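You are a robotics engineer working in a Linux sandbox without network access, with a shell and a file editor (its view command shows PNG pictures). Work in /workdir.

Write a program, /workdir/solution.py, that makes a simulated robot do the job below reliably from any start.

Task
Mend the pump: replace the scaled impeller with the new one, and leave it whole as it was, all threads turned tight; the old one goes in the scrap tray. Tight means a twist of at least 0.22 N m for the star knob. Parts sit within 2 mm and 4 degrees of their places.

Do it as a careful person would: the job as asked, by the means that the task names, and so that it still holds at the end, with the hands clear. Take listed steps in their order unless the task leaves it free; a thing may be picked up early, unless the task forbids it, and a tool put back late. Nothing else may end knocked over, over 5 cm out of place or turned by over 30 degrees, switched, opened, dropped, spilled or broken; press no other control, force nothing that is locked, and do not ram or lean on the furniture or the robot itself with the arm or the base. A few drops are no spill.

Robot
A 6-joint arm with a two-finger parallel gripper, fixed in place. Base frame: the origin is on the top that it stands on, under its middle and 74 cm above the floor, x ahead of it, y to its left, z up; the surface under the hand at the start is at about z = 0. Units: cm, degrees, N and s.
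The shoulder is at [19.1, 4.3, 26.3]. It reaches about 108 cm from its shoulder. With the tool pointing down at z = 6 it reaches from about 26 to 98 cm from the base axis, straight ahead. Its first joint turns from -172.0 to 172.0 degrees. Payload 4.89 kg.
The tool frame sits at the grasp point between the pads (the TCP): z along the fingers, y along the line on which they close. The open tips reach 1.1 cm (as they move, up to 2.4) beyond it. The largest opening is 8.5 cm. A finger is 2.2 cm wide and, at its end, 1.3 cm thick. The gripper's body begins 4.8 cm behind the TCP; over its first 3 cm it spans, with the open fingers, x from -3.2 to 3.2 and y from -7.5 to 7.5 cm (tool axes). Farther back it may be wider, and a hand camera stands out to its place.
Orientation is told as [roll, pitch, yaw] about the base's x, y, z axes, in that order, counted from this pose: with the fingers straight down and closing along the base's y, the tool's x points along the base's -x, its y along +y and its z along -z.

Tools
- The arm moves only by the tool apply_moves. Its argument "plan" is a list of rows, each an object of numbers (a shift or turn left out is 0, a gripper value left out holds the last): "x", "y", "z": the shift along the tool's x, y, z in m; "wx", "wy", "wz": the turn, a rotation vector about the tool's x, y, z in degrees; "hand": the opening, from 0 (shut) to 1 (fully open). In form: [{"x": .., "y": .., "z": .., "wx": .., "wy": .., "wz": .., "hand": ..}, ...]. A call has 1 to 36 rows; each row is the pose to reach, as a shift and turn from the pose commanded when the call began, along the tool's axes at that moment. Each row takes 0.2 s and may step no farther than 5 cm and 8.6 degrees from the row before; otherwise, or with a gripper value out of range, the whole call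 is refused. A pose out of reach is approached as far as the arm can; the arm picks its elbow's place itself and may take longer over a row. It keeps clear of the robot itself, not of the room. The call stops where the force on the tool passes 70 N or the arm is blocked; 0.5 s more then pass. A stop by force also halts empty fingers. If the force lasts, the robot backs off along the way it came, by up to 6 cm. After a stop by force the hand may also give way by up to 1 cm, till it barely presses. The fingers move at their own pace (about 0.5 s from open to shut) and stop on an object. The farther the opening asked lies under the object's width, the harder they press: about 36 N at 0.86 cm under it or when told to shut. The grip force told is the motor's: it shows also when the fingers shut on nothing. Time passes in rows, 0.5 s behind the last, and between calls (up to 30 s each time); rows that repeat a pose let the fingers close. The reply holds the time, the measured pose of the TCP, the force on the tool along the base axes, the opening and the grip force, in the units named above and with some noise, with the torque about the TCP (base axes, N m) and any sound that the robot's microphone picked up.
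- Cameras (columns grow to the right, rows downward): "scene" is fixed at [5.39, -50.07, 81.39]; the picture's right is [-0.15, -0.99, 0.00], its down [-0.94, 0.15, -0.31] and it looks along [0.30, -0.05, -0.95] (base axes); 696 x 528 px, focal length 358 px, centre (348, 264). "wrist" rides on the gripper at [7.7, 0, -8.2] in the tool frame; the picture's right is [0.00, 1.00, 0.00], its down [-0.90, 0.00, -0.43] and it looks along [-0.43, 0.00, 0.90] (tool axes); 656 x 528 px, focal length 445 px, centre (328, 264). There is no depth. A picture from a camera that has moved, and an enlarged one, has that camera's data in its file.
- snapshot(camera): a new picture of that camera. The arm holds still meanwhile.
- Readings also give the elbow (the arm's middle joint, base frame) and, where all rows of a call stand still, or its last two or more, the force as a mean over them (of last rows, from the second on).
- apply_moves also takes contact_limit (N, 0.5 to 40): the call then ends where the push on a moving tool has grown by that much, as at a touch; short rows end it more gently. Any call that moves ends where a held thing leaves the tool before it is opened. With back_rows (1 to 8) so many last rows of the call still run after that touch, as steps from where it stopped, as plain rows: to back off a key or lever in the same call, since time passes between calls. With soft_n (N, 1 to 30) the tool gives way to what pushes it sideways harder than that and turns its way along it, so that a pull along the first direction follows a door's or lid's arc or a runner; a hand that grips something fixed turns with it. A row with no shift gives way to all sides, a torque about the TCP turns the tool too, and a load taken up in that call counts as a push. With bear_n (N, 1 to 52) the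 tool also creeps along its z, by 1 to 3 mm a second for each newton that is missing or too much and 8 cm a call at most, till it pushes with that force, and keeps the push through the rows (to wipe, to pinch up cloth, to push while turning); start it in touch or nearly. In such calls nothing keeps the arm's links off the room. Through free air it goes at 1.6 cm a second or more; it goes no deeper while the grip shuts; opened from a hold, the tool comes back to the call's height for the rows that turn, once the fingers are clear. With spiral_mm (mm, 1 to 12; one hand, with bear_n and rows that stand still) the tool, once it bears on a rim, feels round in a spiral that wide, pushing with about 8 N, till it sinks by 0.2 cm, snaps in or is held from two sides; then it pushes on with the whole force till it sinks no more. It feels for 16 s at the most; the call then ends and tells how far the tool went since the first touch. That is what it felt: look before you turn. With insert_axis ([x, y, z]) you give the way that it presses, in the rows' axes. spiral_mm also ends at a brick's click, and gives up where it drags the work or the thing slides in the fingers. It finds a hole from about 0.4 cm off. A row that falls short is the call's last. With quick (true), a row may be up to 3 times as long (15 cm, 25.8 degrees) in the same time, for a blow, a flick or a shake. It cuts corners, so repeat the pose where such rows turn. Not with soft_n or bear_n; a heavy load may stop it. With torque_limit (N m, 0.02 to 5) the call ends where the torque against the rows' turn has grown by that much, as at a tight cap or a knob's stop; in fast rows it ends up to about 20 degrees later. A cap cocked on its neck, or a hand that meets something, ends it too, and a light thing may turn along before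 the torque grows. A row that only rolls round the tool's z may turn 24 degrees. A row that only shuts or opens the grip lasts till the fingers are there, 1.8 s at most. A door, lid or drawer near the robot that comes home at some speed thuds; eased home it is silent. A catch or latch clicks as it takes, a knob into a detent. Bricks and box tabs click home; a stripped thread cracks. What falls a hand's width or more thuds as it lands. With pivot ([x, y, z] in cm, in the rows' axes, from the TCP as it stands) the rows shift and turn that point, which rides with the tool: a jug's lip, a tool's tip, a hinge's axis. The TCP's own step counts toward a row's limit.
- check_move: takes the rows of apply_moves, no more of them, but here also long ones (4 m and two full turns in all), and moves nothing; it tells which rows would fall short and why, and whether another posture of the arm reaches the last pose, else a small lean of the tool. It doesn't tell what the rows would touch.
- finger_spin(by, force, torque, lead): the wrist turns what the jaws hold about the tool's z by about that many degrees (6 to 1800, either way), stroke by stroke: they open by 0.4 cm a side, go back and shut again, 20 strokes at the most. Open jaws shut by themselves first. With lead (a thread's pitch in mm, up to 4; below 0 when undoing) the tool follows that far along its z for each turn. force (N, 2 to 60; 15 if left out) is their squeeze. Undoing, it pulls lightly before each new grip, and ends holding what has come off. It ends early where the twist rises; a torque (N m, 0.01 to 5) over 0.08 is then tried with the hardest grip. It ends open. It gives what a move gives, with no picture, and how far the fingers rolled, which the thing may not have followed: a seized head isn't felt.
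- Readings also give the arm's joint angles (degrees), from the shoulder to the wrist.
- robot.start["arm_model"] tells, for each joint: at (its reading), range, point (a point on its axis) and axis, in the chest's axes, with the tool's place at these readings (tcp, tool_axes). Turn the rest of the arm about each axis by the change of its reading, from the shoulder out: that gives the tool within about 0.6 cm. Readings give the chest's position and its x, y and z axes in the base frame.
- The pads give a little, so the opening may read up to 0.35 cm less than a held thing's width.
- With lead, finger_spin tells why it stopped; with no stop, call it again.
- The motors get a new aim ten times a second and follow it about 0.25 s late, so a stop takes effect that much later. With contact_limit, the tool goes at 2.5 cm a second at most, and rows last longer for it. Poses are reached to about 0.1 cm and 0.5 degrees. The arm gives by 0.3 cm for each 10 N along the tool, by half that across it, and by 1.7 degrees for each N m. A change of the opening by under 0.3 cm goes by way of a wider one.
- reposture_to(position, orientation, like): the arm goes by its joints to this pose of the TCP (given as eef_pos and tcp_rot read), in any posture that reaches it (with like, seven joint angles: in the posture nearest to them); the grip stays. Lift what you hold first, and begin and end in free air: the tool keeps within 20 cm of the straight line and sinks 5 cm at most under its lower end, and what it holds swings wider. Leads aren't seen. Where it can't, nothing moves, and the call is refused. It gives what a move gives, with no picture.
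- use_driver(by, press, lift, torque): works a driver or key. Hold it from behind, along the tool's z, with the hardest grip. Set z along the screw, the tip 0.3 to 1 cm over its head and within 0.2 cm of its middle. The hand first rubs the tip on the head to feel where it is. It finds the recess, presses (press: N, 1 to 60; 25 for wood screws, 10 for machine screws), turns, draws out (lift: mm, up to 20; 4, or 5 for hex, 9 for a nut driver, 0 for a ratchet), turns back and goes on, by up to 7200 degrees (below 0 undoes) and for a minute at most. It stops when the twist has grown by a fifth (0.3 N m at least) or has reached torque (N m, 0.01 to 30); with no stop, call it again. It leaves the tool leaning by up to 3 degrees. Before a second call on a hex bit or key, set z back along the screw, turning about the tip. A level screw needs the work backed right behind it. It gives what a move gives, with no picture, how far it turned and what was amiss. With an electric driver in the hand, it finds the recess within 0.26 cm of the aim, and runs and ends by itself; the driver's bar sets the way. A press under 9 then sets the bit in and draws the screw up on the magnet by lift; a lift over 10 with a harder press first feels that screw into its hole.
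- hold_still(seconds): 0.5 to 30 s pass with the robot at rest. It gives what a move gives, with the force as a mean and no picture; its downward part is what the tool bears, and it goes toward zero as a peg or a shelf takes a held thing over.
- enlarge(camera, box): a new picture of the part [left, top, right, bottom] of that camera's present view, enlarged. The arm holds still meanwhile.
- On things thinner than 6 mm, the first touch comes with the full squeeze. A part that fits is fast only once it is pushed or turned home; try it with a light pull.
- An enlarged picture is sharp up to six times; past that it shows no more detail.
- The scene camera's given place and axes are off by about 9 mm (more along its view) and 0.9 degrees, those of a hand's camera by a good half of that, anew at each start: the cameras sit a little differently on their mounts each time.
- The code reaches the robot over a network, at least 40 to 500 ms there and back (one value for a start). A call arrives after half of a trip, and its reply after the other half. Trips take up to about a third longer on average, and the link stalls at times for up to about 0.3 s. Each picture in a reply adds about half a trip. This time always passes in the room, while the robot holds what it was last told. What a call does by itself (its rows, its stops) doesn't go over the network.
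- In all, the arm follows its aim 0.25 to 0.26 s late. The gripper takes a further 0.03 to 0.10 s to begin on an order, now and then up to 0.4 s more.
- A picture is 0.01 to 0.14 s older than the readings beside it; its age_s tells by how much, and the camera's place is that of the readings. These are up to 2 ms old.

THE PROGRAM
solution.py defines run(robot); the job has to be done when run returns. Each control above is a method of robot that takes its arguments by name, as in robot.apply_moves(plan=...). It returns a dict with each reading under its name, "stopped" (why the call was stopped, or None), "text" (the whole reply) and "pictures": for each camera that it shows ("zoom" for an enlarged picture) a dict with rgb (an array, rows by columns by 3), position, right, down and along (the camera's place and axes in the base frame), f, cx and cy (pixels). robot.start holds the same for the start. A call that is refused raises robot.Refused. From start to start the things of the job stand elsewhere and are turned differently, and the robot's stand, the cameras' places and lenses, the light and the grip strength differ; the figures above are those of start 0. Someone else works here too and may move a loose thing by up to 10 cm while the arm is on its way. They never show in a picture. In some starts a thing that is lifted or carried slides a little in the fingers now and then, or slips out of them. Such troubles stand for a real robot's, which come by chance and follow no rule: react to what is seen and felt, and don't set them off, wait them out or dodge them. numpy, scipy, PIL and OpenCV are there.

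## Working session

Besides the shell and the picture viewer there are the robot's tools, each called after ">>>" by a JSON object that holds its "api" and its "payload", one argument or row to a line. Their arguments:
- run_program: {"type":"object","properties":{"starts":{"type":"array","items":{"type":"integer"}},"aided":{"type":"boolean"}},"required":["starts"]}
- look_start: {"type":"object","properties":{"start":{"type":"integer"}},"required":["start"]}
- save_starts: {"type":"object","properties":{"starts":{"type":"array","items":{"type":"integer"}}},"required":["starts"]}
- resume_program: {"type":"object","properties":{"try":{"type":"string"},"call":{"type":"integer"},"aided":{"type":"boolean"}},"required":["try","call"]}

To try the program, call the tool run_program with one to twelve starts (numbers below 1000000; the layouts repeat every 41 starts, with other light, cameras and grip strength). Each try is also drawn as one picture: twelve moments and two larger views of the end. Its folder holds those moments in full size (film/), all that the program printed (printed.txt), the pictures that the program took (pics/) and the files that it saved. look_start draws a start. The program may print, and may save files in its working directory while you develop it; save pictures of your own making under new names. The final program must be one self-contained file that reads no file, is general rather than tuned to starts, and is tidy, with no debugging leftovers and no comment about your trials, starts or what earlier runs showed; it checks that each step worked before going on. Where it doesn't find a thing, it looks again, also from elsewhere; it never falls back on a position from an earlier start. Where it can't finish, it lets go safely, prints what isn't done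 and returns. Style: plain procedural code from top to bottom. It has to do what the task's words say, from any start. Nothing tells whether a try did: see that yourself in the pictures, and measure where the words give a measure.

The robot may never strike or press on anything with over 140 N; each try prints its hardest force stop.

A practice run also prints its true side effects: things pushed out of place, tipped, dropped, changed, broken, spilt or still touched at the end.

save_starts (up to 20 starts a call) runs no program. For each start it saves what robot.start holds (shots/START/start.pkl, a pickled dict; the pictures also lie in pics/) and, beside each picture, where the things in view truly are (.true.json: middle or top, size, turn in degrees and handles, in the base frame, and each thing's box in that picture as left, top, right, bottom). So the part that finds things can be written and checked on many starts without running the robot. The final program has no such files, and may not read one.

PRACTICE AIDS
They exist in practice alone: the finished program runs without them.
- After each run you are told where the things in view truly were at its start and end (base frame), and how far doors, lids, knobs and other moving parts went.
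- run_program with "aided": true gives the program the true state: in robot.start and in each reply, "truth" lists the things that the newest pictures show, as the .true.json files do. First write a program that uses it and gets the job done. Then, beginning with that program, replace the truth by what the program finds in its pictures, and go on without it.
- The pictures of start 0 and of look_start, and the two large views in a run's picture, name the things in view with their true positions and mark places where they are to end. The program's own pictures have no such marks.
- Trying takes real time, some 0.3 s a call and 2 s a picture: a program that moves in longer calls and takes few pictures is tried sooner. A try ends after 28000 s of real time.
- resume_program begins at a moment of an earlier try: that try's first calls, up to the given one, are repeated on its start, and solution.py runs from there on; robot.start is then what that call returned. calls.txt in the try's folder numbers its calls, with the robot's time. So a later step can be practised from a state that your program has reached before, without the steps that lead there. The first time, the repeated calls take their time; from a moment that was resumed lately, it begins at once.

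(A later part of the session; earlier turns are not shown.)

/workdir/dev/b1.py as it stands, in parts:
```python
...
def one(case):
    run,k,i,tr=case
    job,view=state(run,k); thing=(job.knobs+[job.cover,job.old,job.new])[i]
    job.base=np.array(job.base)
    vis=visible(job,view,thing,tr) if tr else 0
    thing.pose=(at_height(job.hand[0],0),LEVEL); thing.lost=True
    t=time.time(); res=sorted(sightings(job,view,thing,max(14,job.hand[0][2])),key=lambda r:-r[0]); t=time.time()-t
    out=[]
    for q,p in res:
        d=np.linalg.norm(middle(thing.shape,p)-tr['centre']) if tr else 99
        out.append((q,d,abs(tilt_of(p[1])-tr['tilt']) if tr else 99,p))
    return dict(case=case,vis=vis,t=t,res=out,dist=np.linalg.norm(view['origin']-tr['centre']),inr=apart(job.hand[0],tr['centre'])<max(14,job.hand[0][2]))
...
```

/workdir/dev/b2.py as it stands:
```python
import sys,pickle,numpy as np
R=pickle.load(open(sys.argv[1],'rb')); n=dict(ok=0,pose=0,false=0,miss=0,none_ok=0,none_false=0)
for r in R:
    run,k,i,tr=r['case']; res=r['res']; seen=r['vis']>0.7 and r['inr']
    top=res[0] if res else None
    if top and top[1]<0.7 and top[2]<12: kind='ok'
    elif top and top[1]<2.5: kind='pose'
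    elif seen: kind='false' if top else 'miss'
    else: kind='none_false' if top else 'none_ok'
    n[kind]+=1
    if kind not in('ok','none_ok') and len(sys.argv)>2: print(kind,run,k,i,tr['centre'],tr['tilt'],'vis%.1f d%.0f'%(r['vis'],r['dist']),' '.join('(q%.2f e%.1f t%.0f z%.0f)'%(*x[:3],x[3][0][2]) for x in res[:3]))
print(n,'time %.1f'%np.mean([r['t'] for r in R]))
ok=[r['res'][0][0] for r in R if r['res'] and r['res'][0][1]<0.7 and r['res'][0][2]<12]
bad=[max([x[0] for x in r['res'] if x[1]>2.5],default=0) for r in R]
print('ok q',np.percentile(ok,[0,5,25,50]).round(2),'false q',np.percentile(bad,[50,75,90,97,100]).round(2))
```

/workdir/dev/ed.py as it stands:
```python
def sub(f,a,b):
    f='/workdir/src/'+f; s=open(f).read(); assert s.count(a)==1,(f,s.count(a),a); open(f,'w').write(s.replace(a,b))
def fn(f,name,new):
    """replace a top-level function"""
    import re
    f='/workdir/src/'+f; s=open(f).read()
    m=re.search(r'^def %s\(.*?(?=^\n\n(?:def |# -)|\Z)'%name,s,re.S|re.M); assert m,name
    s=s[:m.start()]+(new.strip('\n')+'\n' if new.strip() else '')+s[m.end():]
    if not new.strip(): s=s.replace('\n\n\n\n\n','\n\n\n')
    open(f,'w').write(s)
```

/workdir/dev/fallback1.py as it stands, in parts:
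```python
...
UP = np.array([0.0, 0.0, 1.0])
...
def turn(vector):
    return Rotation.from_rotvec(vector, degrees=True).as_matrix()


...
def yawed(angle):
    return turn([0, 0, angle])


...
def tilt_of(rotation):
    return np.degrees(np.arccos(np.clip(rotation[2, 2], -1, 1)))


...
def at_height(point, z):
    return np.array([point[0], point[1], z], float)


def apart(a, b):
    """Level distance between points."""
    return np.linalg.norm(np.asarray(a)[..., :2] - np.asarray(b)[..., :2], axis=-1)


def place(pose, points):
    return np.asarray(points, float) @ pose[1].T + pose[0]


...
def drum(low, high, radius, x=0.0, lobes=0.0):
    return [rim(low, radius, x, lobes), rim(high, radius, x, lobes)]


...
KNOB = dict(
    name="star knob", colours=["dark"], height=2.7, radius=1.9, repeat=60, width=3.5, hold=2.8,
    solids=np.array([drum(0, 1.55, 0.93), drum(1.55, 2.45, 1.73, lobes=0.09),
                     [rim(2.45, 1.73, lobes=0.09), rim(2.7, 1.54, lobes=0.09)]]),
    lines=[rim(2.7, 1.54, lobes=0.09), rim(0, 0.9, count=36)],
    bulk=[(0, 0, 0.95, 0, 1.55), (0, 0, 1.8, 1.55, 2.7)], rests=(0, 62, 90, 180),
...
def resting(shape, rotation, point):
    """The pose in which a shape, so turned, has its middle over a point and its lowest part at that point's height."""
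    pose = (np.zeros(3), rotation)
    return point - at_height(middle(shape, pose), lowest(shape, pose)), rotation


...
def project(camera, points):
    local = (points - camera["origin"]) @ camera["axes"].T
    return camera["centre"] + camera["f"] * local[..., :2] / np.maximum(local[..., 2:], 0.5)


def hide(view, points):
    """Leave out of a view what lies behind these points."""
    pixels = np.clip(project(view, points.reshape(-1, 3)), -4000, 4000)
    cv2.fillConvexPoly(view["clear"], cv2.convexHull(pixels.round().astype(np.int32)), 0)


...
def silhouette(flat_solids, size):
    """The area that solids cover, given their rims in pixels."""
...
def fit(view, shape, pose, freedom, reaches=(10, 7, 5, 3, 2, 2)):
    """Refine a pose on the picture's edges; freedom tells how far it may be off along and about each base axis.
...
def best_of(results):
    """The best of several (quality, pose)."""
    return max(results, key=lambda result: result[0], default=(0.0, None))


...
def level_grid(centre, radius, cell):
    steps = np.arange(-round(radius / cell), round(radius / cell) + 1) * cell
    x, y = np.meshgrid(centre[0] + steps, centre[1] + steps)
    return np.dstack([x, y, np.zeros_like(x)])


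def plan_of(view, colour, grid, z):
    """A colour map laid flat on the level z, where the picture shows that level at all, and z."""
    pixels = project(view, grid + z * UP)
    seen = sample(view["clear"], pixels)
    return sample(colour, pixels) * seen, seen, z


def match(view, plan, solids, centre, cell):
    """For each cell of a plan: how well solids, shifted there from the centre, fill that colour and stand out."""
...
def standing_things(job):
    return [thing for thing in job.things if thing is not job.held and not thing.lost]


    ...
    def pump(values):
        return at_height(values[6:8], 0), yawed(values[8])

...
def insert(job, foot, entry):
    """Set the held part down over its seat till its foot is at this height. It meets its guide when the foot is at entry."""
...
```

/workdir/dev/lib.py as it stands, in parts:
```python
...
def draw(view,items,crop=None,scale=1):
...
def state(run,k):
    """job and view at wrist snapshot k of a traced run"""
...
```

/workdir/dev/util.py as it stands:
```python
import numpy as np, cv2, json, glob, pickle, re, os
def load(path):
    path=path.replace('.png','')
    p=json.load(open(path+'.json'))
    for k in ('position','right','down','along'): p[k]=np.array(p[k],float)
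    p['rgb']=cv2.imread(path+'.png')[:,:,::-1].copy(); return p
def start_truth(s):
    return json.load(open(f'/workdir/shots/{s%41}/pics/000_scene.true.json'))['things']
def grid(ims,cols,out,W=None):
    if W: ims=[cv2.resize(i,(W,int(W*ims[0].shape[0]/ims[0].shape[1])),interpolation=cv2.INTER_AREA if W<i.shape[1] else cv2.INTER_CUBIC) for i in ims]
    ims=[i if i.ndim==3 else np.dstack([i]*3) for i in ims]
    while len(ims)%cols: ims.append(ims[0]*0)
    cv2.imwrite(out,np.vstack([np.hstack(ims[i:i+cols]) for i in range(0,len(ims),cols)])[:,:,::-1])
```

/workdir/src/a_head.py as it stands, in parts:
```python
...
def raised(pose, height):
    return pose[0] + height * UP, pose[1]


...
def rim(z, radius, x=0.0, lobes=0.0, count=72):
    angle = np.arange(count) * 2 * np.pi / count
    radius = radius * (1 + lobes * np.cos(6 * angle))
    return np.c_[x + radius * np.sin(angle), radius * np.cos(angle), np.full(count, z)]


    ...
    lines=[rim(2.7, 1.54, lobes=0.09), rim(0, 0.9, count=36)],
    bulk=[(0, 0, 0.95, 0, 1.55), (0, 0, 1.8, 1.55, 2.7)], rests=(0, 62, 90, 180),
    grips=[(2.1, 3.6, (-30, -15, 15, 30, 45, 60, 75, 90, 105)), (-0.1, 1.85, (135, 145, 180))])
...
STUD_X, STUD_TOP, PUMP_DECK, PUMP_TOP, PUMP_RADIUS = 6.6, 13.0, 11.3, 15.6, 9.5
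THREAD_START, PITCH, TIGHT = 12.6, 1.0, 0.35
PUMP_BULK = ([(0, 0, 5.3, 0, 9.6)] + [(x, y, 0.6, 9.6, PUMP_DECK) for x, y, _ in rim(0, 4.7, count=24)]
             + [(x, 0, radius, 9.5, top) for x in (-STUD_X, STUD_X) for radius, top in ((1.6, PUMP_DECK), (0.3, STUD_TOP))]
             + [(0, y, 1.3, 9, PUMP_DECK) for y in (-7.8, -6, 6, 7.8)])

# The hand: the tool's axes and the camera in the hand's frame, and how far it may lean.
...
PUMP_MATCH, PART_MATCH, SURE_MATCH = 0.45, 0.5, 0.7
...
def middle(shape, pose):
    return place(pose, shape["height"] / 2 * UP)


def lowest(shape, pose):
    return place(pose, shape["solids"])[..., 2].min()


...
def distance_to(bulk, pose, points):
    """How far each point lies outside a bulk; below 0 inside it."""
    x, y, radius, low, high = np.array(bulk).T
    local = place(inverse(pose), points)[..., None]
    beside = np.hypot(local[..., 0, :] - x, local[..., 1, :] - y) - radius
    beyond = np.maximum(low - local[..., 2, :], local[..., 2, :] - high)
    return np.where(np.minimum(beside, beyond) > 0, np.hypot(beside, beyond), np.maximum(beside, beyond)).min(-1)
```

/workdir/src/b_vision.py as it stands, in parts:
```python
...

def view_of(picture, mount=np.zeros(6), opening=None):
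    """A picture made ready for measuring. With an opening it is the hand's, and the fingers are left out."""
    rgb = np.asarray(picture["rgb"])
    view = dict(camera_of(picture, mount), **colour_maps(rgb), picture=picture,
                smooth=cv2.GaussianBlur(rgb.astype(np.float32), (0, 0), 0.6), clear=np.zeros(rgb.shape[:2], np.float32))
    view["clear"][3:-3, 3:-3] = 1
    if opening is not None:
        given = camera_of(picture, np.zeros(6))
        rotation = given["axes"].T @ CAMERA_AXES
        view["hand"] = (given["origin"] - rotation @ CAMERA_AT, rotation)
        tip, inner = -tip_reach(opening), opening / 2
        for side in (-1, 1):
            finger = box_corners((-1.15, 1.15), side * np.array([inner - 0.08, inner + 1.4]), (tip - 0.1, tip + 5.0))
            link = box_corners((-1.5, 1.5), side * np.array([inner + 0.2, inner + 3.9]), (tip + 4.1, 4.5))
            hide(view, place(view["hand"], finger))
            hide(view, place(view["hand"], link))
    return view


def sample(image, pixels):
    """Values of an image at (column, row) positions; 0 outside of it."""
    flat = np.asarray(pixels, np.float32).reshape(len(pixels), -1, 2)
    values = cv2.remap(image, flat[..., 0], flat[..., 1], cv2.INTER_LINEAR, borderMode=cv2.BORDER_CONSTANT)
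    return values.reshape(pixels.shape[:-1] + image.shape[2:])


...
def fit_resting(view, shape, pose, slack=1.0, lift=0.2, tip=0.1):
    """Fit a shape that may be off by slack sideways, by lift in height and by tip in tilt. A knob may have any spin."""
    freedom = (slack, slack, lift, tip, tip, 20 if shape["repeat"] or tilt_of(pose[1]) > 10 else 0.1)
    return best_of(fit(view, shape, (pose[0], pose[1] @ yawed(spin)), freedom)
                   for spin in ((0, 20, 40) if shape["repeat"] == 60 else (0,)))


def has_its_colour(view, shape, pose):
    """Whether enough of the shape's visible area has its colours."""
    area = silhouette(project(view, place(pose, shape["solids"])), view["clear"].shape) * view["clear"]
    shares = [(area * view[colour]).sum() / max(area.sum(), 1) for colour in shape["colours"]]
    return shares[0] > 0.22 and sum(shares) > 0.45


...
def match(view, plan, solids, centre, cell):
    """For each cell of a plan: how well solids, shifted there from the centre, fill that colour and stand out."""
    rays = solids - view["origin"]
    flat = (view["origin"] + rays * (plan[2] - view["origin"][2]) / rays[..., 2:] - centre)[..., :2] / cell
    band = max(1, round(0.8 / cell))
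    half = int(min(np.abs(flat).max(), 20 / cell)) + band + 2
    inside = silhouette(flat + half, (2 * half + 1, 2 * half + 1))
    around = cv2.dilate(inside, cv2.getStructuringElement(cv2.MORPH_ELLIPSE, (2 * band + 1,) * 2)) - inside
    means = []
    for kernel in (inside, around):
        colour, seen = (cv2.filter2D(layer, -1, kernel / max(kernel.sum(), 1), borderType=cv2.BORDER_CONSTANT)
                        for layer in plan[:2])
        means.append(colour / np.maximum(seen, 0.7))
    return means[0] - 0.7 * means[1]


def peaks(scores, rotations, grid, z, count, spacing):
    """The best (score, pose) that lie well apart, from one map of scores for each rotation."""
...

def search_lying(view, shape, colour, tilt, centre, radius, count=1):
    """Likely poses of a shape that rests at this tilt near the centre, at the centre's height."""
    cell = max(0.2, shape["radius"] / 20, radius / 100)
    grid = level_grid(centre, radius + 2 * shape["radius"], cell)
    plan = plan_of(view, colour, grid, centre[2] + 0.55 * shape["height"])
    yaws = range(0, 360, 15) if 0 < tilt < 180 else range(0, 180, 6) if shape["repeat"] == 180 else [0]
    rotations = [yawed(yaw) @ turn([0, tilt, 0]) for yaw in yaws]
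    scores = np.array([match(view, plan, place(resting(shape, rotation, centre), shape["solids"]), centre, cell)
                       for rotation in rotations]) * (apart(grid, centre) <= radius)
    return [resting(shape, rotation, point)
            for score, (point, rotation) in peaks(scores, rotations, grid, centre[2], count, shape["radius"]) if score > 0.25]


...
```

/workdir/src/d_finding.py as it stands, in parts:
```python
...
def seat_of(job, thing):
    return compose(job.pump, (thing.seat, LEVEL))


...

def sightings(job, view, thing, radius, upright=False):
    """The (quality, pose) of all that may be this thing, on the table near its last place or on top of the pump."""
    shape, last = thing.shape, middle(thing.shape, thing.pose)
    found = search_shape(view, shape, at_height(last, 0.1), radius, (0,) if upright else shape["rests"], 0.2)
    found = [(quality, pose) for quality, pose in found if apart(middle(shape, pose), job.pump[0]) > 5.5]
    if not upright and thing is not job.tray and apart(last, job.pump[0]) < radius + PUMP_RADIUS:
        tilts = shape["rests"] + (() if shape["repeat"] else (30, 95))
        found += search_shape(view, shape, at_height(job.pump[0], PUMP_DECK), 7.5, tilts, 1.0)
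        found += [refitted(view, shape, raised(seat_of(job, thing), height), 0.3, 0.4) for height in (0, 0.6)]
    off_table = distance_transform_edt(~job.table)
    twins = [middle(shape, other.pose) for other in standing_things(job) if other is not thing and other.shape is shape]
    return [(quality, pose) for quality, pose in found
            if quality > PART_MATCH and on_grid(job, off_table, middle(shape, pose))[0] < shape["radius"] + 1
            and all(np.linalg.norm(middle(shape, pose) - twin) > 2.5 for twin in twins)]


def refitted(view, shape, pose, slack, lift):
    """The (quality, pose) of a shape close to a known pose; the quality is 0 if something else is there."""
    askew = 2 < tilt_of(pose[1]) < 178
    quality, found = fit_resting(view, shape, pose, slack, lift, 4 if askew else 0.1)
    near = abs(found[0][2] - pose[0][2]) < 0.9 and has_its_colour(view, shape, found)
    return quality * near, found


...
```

View /tmp/m.png

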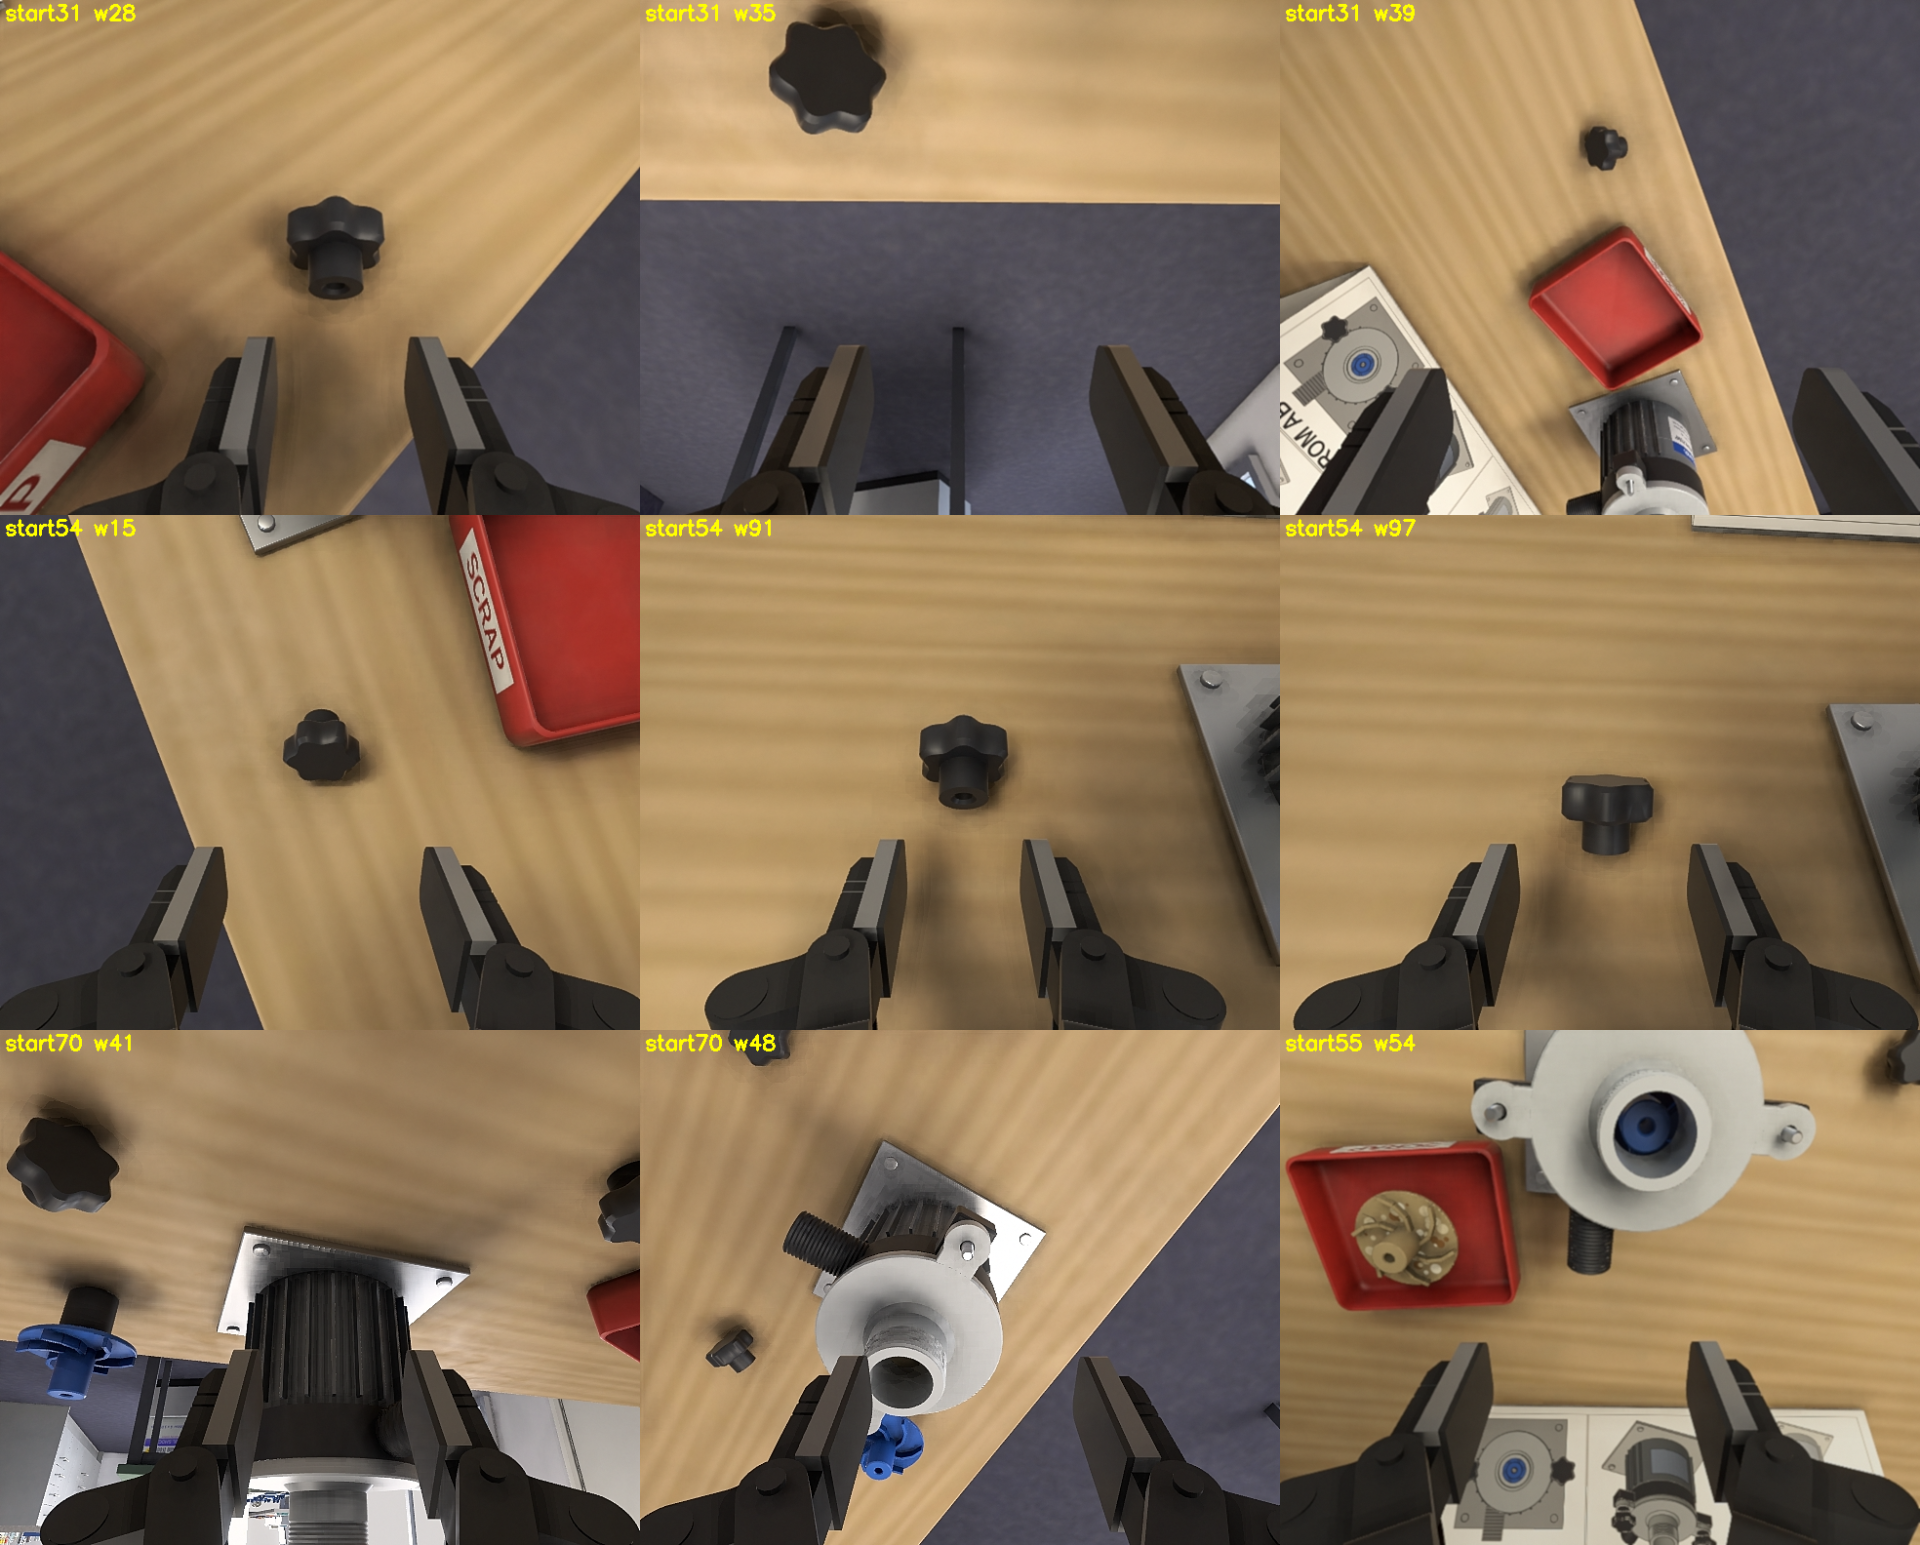

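```bash
cd /workdir; cat > dev/b3.py <<'E'
import sys; sys.path.insert(0,'/workdir/dev')
from lib import *
import time
cases={(c[0],c[1]):c[3] for c in pickle.load(open('/tmp/cases.pkl','rb')) if c[2]<2}
ims=[]
for run,k in [('018_start31',28),('018_start31',35),('018_start54',15),('018_start54',91),('018_start54',97),('018_start70',48),('018_start70',53),('018_start74',76)]:
    job,view=state(run,k); tr=cases[run,k]; c=at_height(tr['centre'],0.0)
    u=project(view,np.array(tr['centre'])); S=180
    crop=lambda im: cv2.getRectSubPix(im,(S,S),(float(round(u[0])),float(round(u[1]))))
    cell=0.2; grid_=level_grid(c,6,cell); plan=plan_of(view,view['dark'],grid_,1.5)
    t=time.time(); res=[]
    for tilt in (0,57,90,180):
        for yaw in (range(0,360,15) if 0<tilt<180 else [0]):
            for spin in (0,20,40):
                R=yawed(yaw)@turn([0,tilt,0])@yawed(spin)
                s=match(view,plan,place(resting(KNOB,R,c),KNOB['solids']),c,cell)*(apart(grid_,c)<3)
                res.append((s.max(),tilt,yaw,spin,resting(KNOB,R,grid_.reshape(-1,3)[s.argmax()])))
    res.sort(key=lambda r:-r[0]); t1=time.time()-t
    t=time.time(); fits=[fit(view,KNOB,r[4],(1,1,.2,3,3,20)) for r in res[:8]]; t2=time.time()-t
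    print(run,k,tr['tilt'],'%.2f %.2f'%(t1,t2),' '.join('[%.2f t%d y%d s%d q%.2f t%.0f]'%(*r[:4],f[0],tilt_of(f[1][1])) for r,f in zip(res,fits)))
    b=best_of(fits)
    ims.append(np.vstack([crop(draw(view,[(KNOB,b[1])])),np.dstack([crop((view['dark']*255).astype(np.uint8))]*3)]))
grid(ims,8,'/tmp/m.png',W=240)
E
OMP_NUM_THREADS=1 python dev/b3.py
```

```text
018_start31 28 90 0.86 0.34 [0.87 t90 y345 s0 q0.30 t88] [0.86 t57 y0 s0 q0.33 t60] [0.85 t57 y225 s20 q0.44 t59] [0.85 t57 y90 s0 q0.37 t60] [0.85 t90 y225 s20 q0.75 t91] [0.85 t90 y105 s0 q0.35 t88] [0.84 t57 y105 s40 q0.26 t58] [0.84 t90 y345 s40 q0.37 t90]
018_start31 35 53 0.86 0.36 [0.87 t180 y0 s40 q0.42 t177] [0.86 t180 y0 s20 q0.39 t179] [0.85 t57 y195 s0 q0.42 t58] [0.85 t57 y180 s20 q0.35 t52] [0.84 t57 y270 s0 q0.40 t55] [0.84 t57 y270 s20 q0.46 t58] [0.84 t57 y285 s0 q0.40 t56] [0.84 t90 y270 s40 q0.29 t87]
018_start54 15 58 0.83 0.32 [0.86 t90 y30 s20 q0.39 t92] [0.85 t90 y150 s40 q0.29 t88] [0.84 t90 y150 s20 q0.36 t89] [0.84 t90 y285 s40 q0.34 t92] [0.84 t90 y30 s40 q0.28 t94] [0.84 t90 y30 s0 q0.29 t93] [0.84 t90 y165 s40 q0.30 t90] [0.83 t90 y150 s0 q0.31 t89]
018_start54 91 90 0.87 0.24 [0.86 t90 y150 s0 q0.33 t89] [0.86 t90 y30 s0 q0.35 t88] [0.86 t57 y45 s0 q0.38 t58] [0.85 t180 y0 s0 q0.43 t176] [0.85 t57 y135 s0 q0.35 t60] [0.85 t90 y270 s20 q0.75 t91] [0.84 t57 y45 s40 q0.36 t61] [0.84 t90 y150 s20 q0.39 t89]
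018_start54 97 53 0.60 0.20 [0.86 t57 y270 s20 q0.73 t53] [0.85 t57 y270 s40 q0.77 t53] [0.81 t57 y255 s40 q0.81 t53] [0.81 t57 y270 s0 q0.57 t53] [0.80 t57 y255 s20 q0.56 t55] [0.80 t90 y30 s0 q0.43 t90] [0.79 t90 y30 s20 q0.43 t90] [0.79 t90 y150 s40 q0.42 t89]
018_start70 48 90 0.68 0.20 [0.76 t90 y210 s20 q0.73 t90] [0.76 t90 y195 s20 q0.76 t90] [0.75 t90 y210 s0 q0.73 t89] [0.75 t90 y195 s0 q0.74 t89] [0.75 t57 y330 s20 q0.69 t59] [0.74 t90 y210 s40 q0.74 t89] [0.74 t57 y330 s0 q0.51 t59] [0.74 t90 y195 s40 q0.75 t89]
018_start70 53 90 0.58 0.18 [0.79 t90 y60 s20 q0.54 t91] [0.79 t90 y75 s20 q0.53 t91] [0.78 t90 y60 s40 q0.54 t89] [0.78 t90 y75 s40 q0.54 t90] [0.78 t90 y195 s40 q0.80 t90] [0.78 t90 y90 s20 q0.55 t89] [0.77 t90 y180 s40 q0.78 t90] [0.76 t90 y45 s20 q0.53 t89]
018_start74 76 90 0.61 0.22 [0.76 t57 y300 s40 q0.45 t56] [0.76 t180 y0 s20 q0.49 t175] [0.76 t180 y0 s40 q0.40 t177] [0.76 t90 y225 s20 q0.80 t90] [0.76 t57 y315 s40 q0.55 t58] [0.76 t57 y315 s0 q0.50 t57] [0.76 t57 y195 s0 q0.43 t56] [0.76 t180 y0 s0 q0.39 t177]
```

View /tmp/m.png

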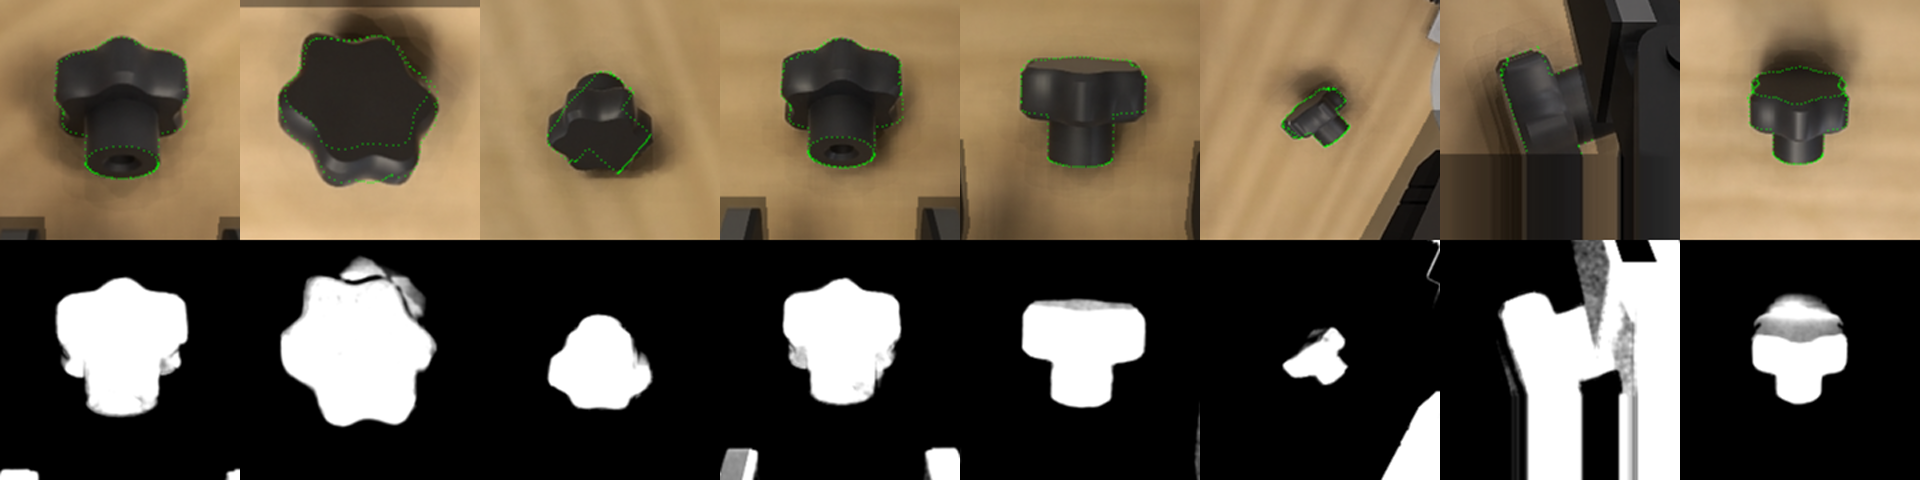

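```bash
cd /workdir; cat > dev/b4.py <<'E'
import sys; sys.path.insert(0,'/workdir/dev')
from lib import *
ims=[]
for run,k in [('018_start70',41),('018_start70',48),('018_start55',54),('018_start31',39),('018_start55',62),('018_start7',15)]:
    job,view=state(run,k)
    for bulk,pose in job.fixtures:
        for x,y,r,lo,hi in bulk:
            if hi<100: hide(view,place(pose,np.array(drum(lo,hi,r,x))+[0,y,0]))
    im=draw(view,[])
    off=job.grid[~job.table]; 
    for q in project(view,off[((off-view['origin'])@view['axes'][2])>1]): 
        if abs(q).max()<2000: cv2.circle(im,tuple(q.round().astype(int)),1,(0,255,255),-1)
    ims.append(im)
grid(ims,3,'/tmp/m.png',W=640)
E
OMP_NUM_THREADS=1 python dev/b4.py
```

```text
(no output)
```

View /tmp/m.png

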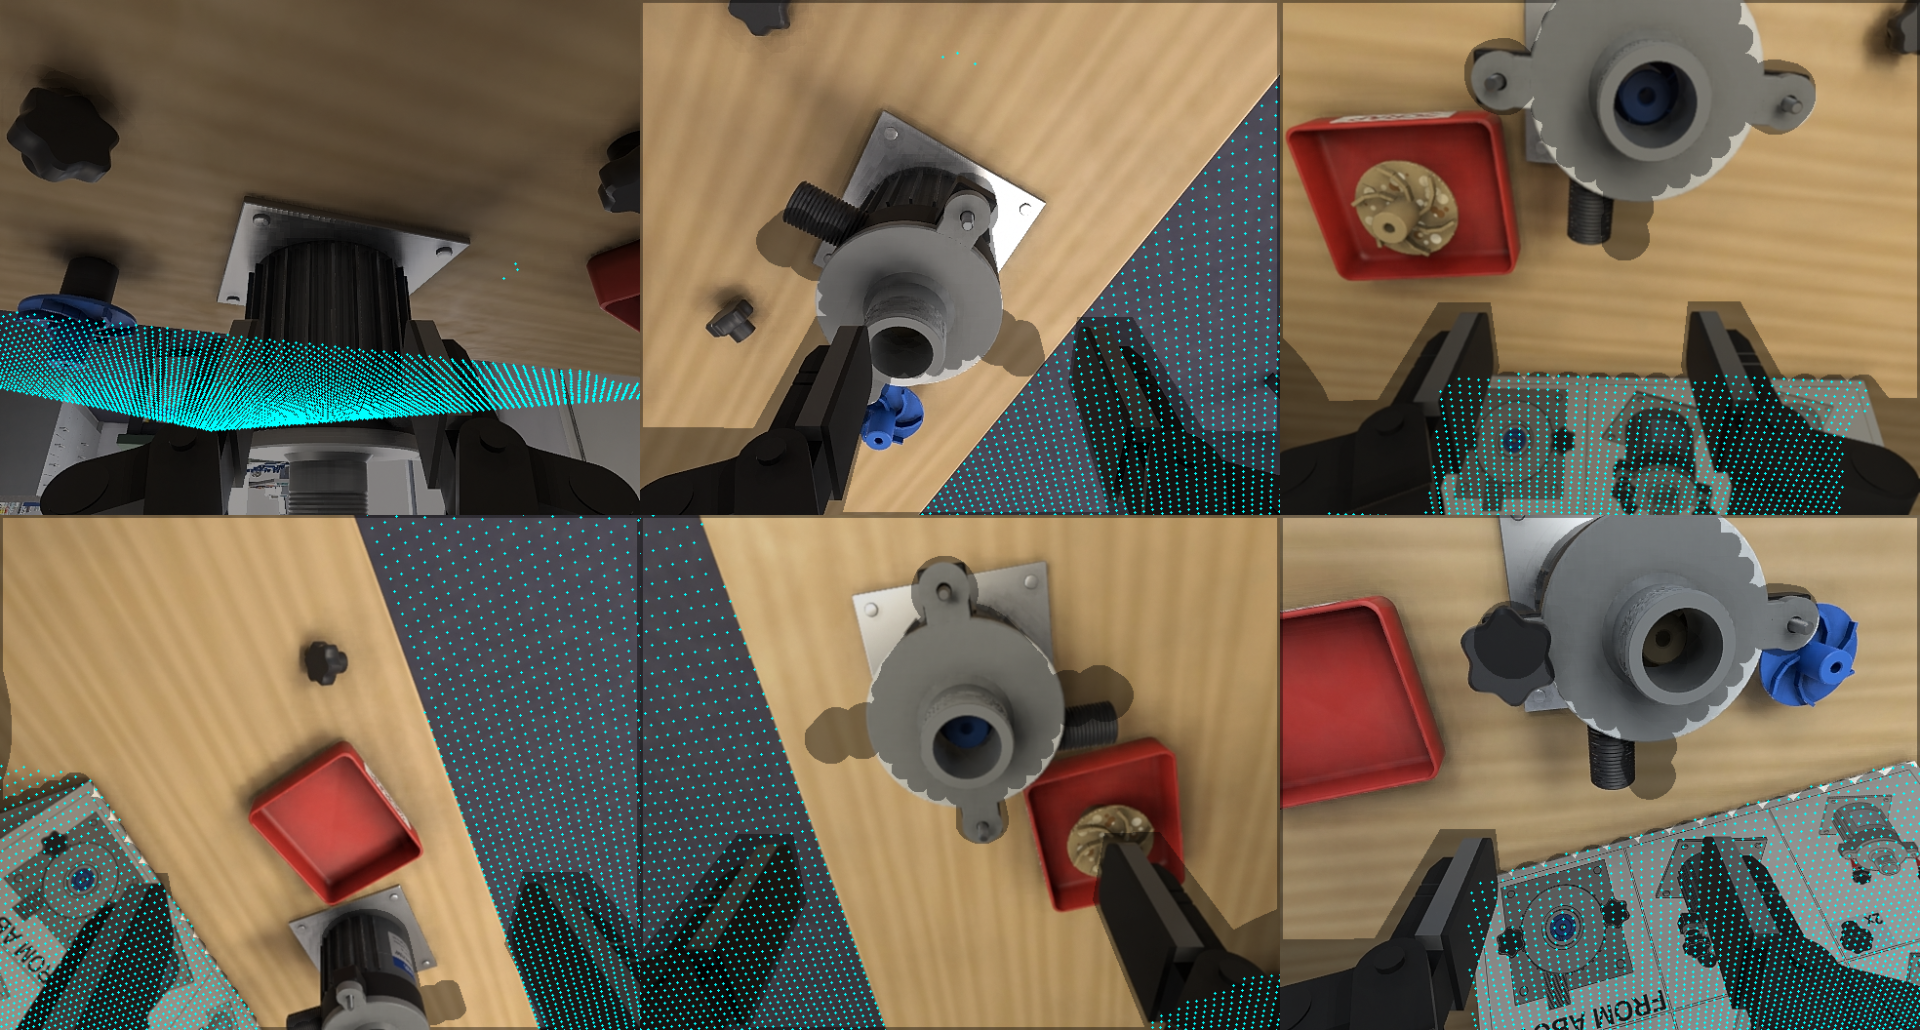

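```bash
cd /workdir; cat > dev/b5.py <<'E'
import sys; sys.path.insert(0,'/workdir/dev')
from lib import *
from scipy.optimize import minimize
V=[state(r,k) for r,k in [('018_start70',48),('018_start55',54),('018_start55',62),('018_start7',15),('018_start70',2),('018_start70',3),('018_start70',4),('018_start70',1)]]
def solid(p,side):
    x,z,r,L=p; a=np.arange(72)*2*np.pi/72
    ring=lambda y:np.c_[side*x+r*np.sin(a),np.full(72,side*y),z+r*np.cos(a)]
    return np.array([[ring(5.0),ring(L)]])
def score(job,view,p,side):
    S=view['clear'].shape
    body=silhouette(project(view,place(job.pump,np.array([drum(0,12,5.6)]))),S)
    m=silhouette(project(view,place(job.pump,solid(p,side))),S)
    return (m*(1-body)*view['clear']*(2*view['dark']-1)).sum()/ (view['f']/np.linalg.norm(view['origin']-job.pump[0]-8*UP))**2
p0=np.array([0,8,1.2,8.5])
def total(p): return -sum(max(score(j,v,p,s) for s in (-1,1)) for j,v in V[:4])
best=min((minimize(total,p0+[dx,0,0,0],method='Nelder-Mead',options=dict(initial_simplex=p0+[dx,0,0,0]+np.vstack([np.zeros(4),np.diag([.7,1,.2,.6])]),maxfev=200)) for dx in (-1,1)),key=lambda r:r.fun)
print(best.x,best.fun)
ims=[]
for job,view in V:
    for s in (-1,1): hide(view,place(job.pump,solid(best.x,s)))
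    ims.append(draw(view,[]))
grid(ims,4,'/tmp/m.png',W=480)
E
OMP_NUM_THREADS=1 python dev/b5.py
```

```text
[2.   9.89 1.17 8.29] -29.333268599916956Traceback (most recent call last):
  File "/workdir/dev/b5.py", line 20, in <module>
    for s in (-1,1): hide(view,place(job.pump,solid(best.x,s)))
                                     ^^^^^^^^
AttributeError: 'types.SimpleNamespace' object has no attribute 'pump'
```

View /tmp/m.png

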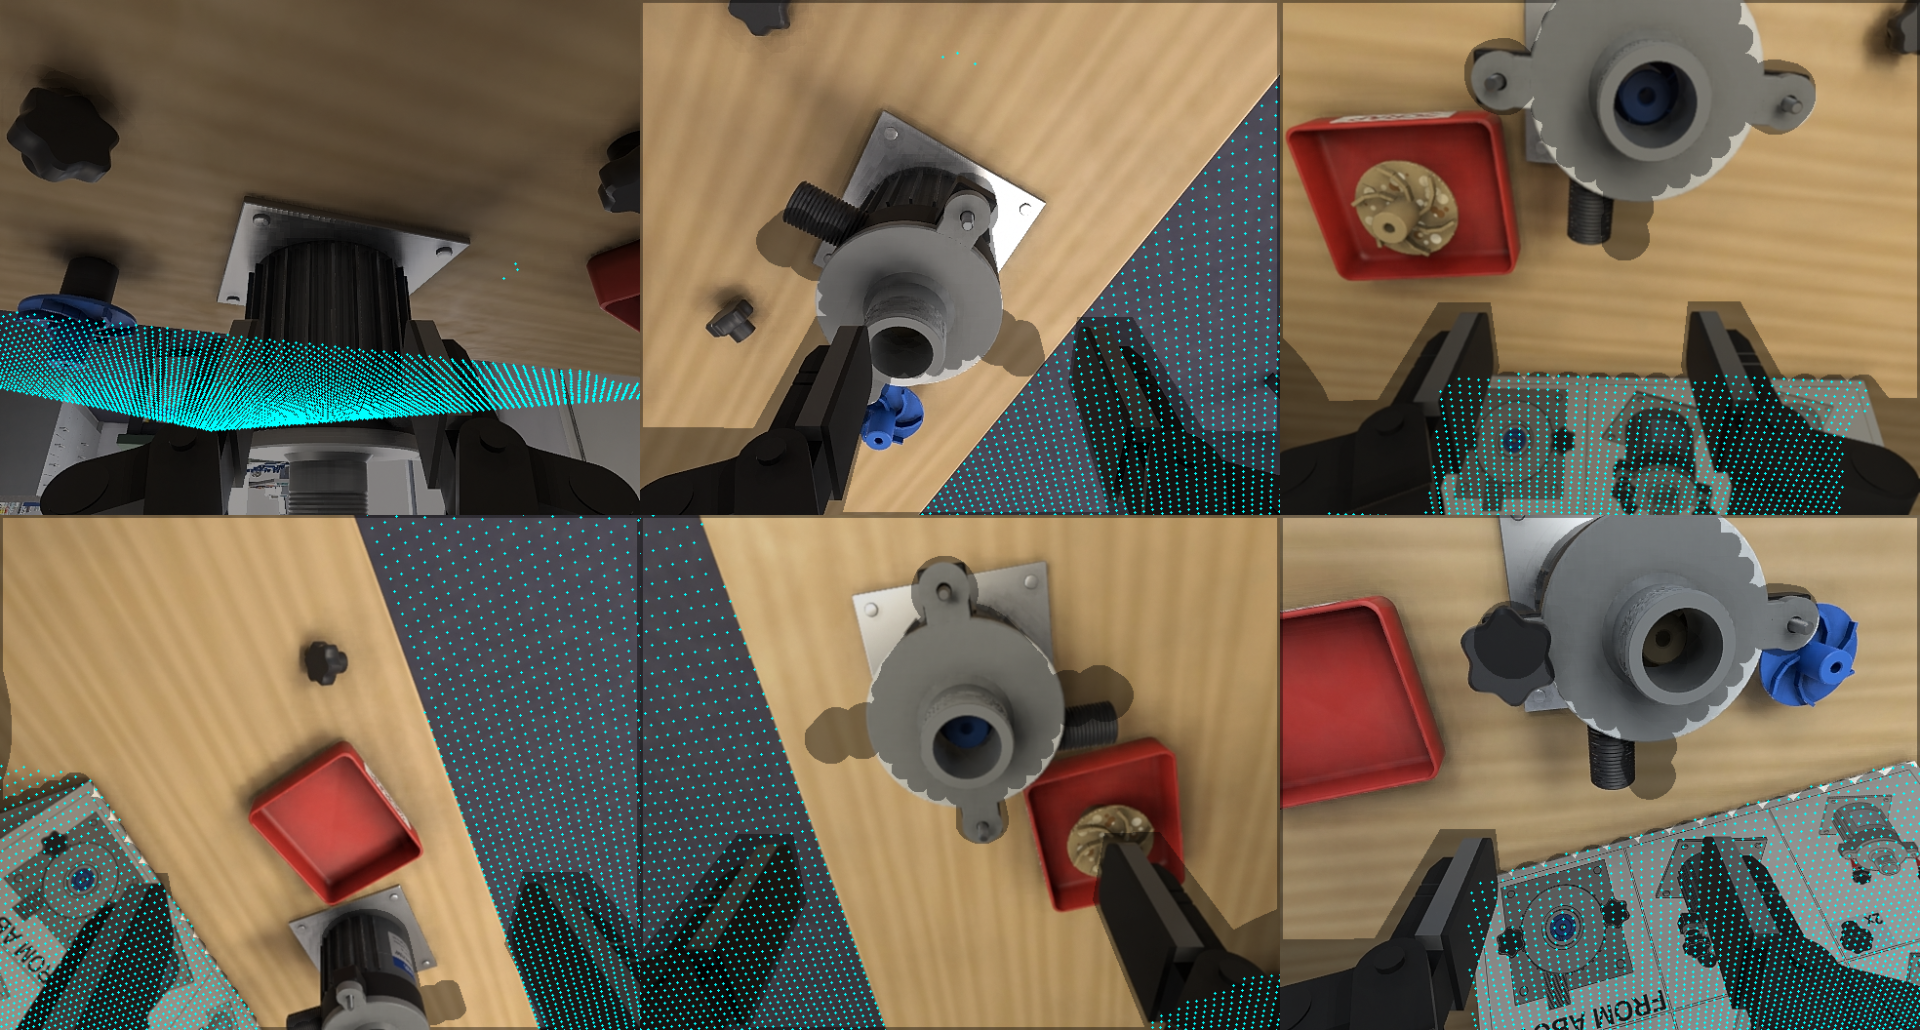

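```bash
cd /workdir; cp -r src src_v2; cat > /tmp/e1.py <<'E'
import sys; sys.path.insert(0,'/workdir/dev')
from ed import *
sub('a_head.py','''PUMP_BULK = ([(0, 0, 5.3, 0, 9.6)] + [(x, y, 0.6, 9.6, PUMP_DECK) for x, y, _ in rim(0, 4.7, count=24)]
             + [(x, 0, radius, 9.5, top) for x in (-STUD_X, STUD_X) for radius, top in ((1.6, PUMP_DECK), (0.3, STUD_TOP))]
             + [(0, y, 1.3, 9, PUMP_DECK) for y in (-7.8, -6, 6, 7.8)])
''','''OUTLET_BULK = [(2 * side, y * side, 1.4, 8.8, 11) for side in (-1, 1) for y in (5.3, 6.3, 7.3)]
PUMP_BULK = ([(0, 0, 5.3, 0, 9.6)] + [(x, y, 0.6, 9.6, PUMP_DECK) for x, y, _ in rim(0, 4.7, count=24)] + OUTLET_BULK
             + [(x, 0, 1.6, 9.5, PUMP_DECK) for x in (-STUD_X, STUD_X)]
             + [(x, 0, 0.3, PUMP_DECK, STUD_TOP) for x in (-STUD_X, STUD_X)])
''')
sub('a_head.py','rests=(0, 62, 90, 180)','rests=(0, 56, 90, 180)')
sub('b_vision.py','band = max(1, round(0.8 / cell))','band = int(np.clip(round(0.8 / cell), 1, 4))')
fn('b_vision.py','search_lying','''
def search_patches(view, shape, grid, allowed, z):
    """Points on the level z over which a patch of the shape's colour and size shows."""
    centre, cell = at_height(grid.mean((0, 1)), z), grid[0, 1, 0] - grid[0, 0, 0]
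    plan = plan_of(view, view[shape["colours"][0]], grid, z + 0.55 * shape["height"])
    rotations = [yawed(yaw) for yaw in (range(0, 180, 6) if shape["repeat"] == 180 else [0])]
    scores = np.array([match(view, plan, place((centre, rotation), shape["solids"]), centre, cell) for rotation in rotations])
    return [point for score, (point, _) in peaks(scores * allowed, rotations, grid, z, 4, shape["radius"]) if score > 0.25]


def search_postures(view, shape, tilts, centre):
    """The poses at these tilts, close to the centre and at its height, that fill a patch of the shape's colours best."""
    cell, radius = shape["radius"] / 25, min(3, 0.7 * shape["radius"])
    grid = level_grid(centre, radius + 1.6 * shape["radius"], cell)
    colour = (view[shape["colours"][0]] + np.maximum.reduce([view[colour] for colour in shape["colours"]])) / 2
    plan, found = plan_of(view, colour, grid, centre[2] + 0.55 * shape["height"]), []
    for tilt in tilts:
        for yaw in range(0, 360, 15) if 0 < tilt < 180 else range(0, 180, 6) if shape["repeat"] == 180 else [0]:
            for spin in (0, 20, 40) if shape is KNOB else (0,):
                rotation = yawed(yaw) @ turn([0, tilt, 0]) @ yawed(spin)
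                scores = match(view, plan, place(resting(shape, rotation, centre), shape["solids"]), centre, cell)
                found += peaks(scores[None] * (apart(grid, centre) <= radius), [rotation], grid, centre[2], 1, 1)
    return [(score, resting(shape, rotation, point)) for score, (point, rotation) in sorted(found, key=lambda one: -one[0])]
''')
fn('b_vision.py','search_shape','''
def search_shape(view, shape, tilts, grid, allowed, z, lift):
    """The (quality, pose) of all that looks like this shape at the allowed places, resting within about lift of z."""
    found = []
    for patch in search_patches(view, shape, grid, allowed, z):
        axes = []
        for score, guess in search_postures(view, shape, tilts, patch):
            if score > 0.25 and len(axes) < 6 and all(guess[1][:, 2] @ axis < 0.9 for axis in axes):
                axes.append(guess[1][:, 2])
                tip = 15 * lift if lift > 0.5 or 10 < tilt_of(guess[1]) < 170 else 0.1
                quality, pose = fit_resting(view, shape, guess, 1, lift, tip)
                if abs(lowest(shape, pose) - z) < 3.5 * lift and has_its_colour(view, shape, pose):
                    found.append((quality, pose)); DBG[id(pose)] = score
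    return found
DBG = {}
''')
sub('b_vision.py','''def view_of(picture,''','''def without(view, bulk, pose):
    """A copy of a view in which a bulk is left out."""
    view = dict(view, clear=view["clear"].copy())
    for x, y, radius, low, high in bulk:
        hide(view, place(pose, np.add(drum(low, high, radius + 0.1), [x, y, 0])))
    return view


def view_of(picture,''')
fn('d_finding.py','sightings','''
def sightings(job, view, thing, radius, upright=False):
    """The (quality, pose) of all that may be this thing, on the table near its last place or on top of the pump."""
    shape, last = thing.shape, middle(thing.shape, thing.pose)
    others = [other for other in standing_things(job) if other is not thing and other is not job.tray]
    for other in others:
        if other.shape is KNOB or other.pose[0][2] < 3:
            view = without(view, other.shape["bulk"], other.pose)
    grid = level_grid(last, radius + 2 * shape["radius"], max(0.2, shape["radius"] / 20, radius / 100))
    allowed = (apart(grid, last) <= radius) & (apart(grid, job.pump[0]) > 5.5)
    allowed &= sample(job.off_table, grid[..., :2] - job.grid[0, 0, :2]) < shape["radius"]
    found = search_shape(without(view, PUMP_BULK, job.pump), shape, (0,) if upright else shape["rests"], grid, allowed, 0.1, 0.2)
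    if not upright and thing is not job.tray and apart(last, job.pump[0]) < radius + PUMP_RADIUS:
        grid, tilts = level_grid(job.pump[0], 16, 0.25), shape["rests"] + (() if shape["repeat"] else (30, 95))
        allowed = distance_to(PUMP_BULK, job.pump, grid + (PUMP_DECK - 1) * UP) < 0.8
        found += search_shape(without(view, OUTLET_BULK, job.pump), shape, tilts, grid, allowed, PUMP_DECK, 1.0)
        found += [refitted(view, shape, raised(seat_of(job, thing), height), 0.3, 0.4) for height in (0, 0.6)]
    return [(quality, pose) for quality, pose in found if quality > PART_MATCH
            and all(distance_to(other.shape["bulk"], other.pose, [middle(shape, pose)]) > 0 for other in others if shape is KNOB)]
''')
fn('d_finding.py','on_grid','')
E
python /tmp/e1.py; grep -n "on_grid" src/*; sed -i 's/    job.base=np.array(job.base)/    job.base=np.array(job.base); job.off_table=distance_transform_edt(~job.table).astype(np.float32)/; s/else 99,p))/else 99,p,DBG.get(id(p),0)))/' dev/b1.py
sed -i "s/'(q%.2f e%.1f t%.0f z%.0f)'%(\*x\[:3\],x\[3\]\[0\]\[2\])/'(q%.2f s%.2f e%.1f t%.0f z%.0f)'%(x[0],x[4],x[1],x[2],x[3][0][2])/" dev/b2.py
cat >> dev/b2.py <<'E'
ok=[r['res'][0][4] for r in R if r['res'] and r['res'][0][1]<0.7 and r['res'][0][2]<12]
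bad=[max([x[4] for x in r['res'] if x[1]>2.5],default=0) for r in R]
print('ok s',np.percentile(ok,[0,5,25,50]).round(2),'false s',np.percentile(bad,[50,75,90,97,100]).round(2))
E
python - <<'E'
# keep only cases in which the thing in question is really the loose one
import pickle,sys
sys.path.insert(0,'/workdir/dev')
from lib import *
c=pickle.load(open('/tmp/cases.pkl','rb')); out=[]
for run,k,i,tr in c:
    if i<2:
        d=pickle.load(gzip.open(f'/workdir/runs/{run}/st/{k}.pkl')); t,o=d['knobs'][i],d['knobs'][1-i]
        if not t.lost and (o.lost or np.linalg.norm(middle(KNOB,t.pose)-tr['centre'])>np.linalg.norm(middle(KNOB,o.pose)-tr['centre'])): continue
    out.append((run,k,i,tr))
print(len(c),len(out),sum(x[2]<2 for x in out)); pickle.dump(out,open('/tmp/cases.pkl','wb'))
E
time OMP_NUM_THREADS=1 python dev/b1.py /tmp/k1.pkl k; python dev/b2.py /tmp/k1.pkl v
```

```text
347 308 133
Still running in the background as job /tmp/bash_jobs.1000/4d50d53d7c8c (pid 5674).
```

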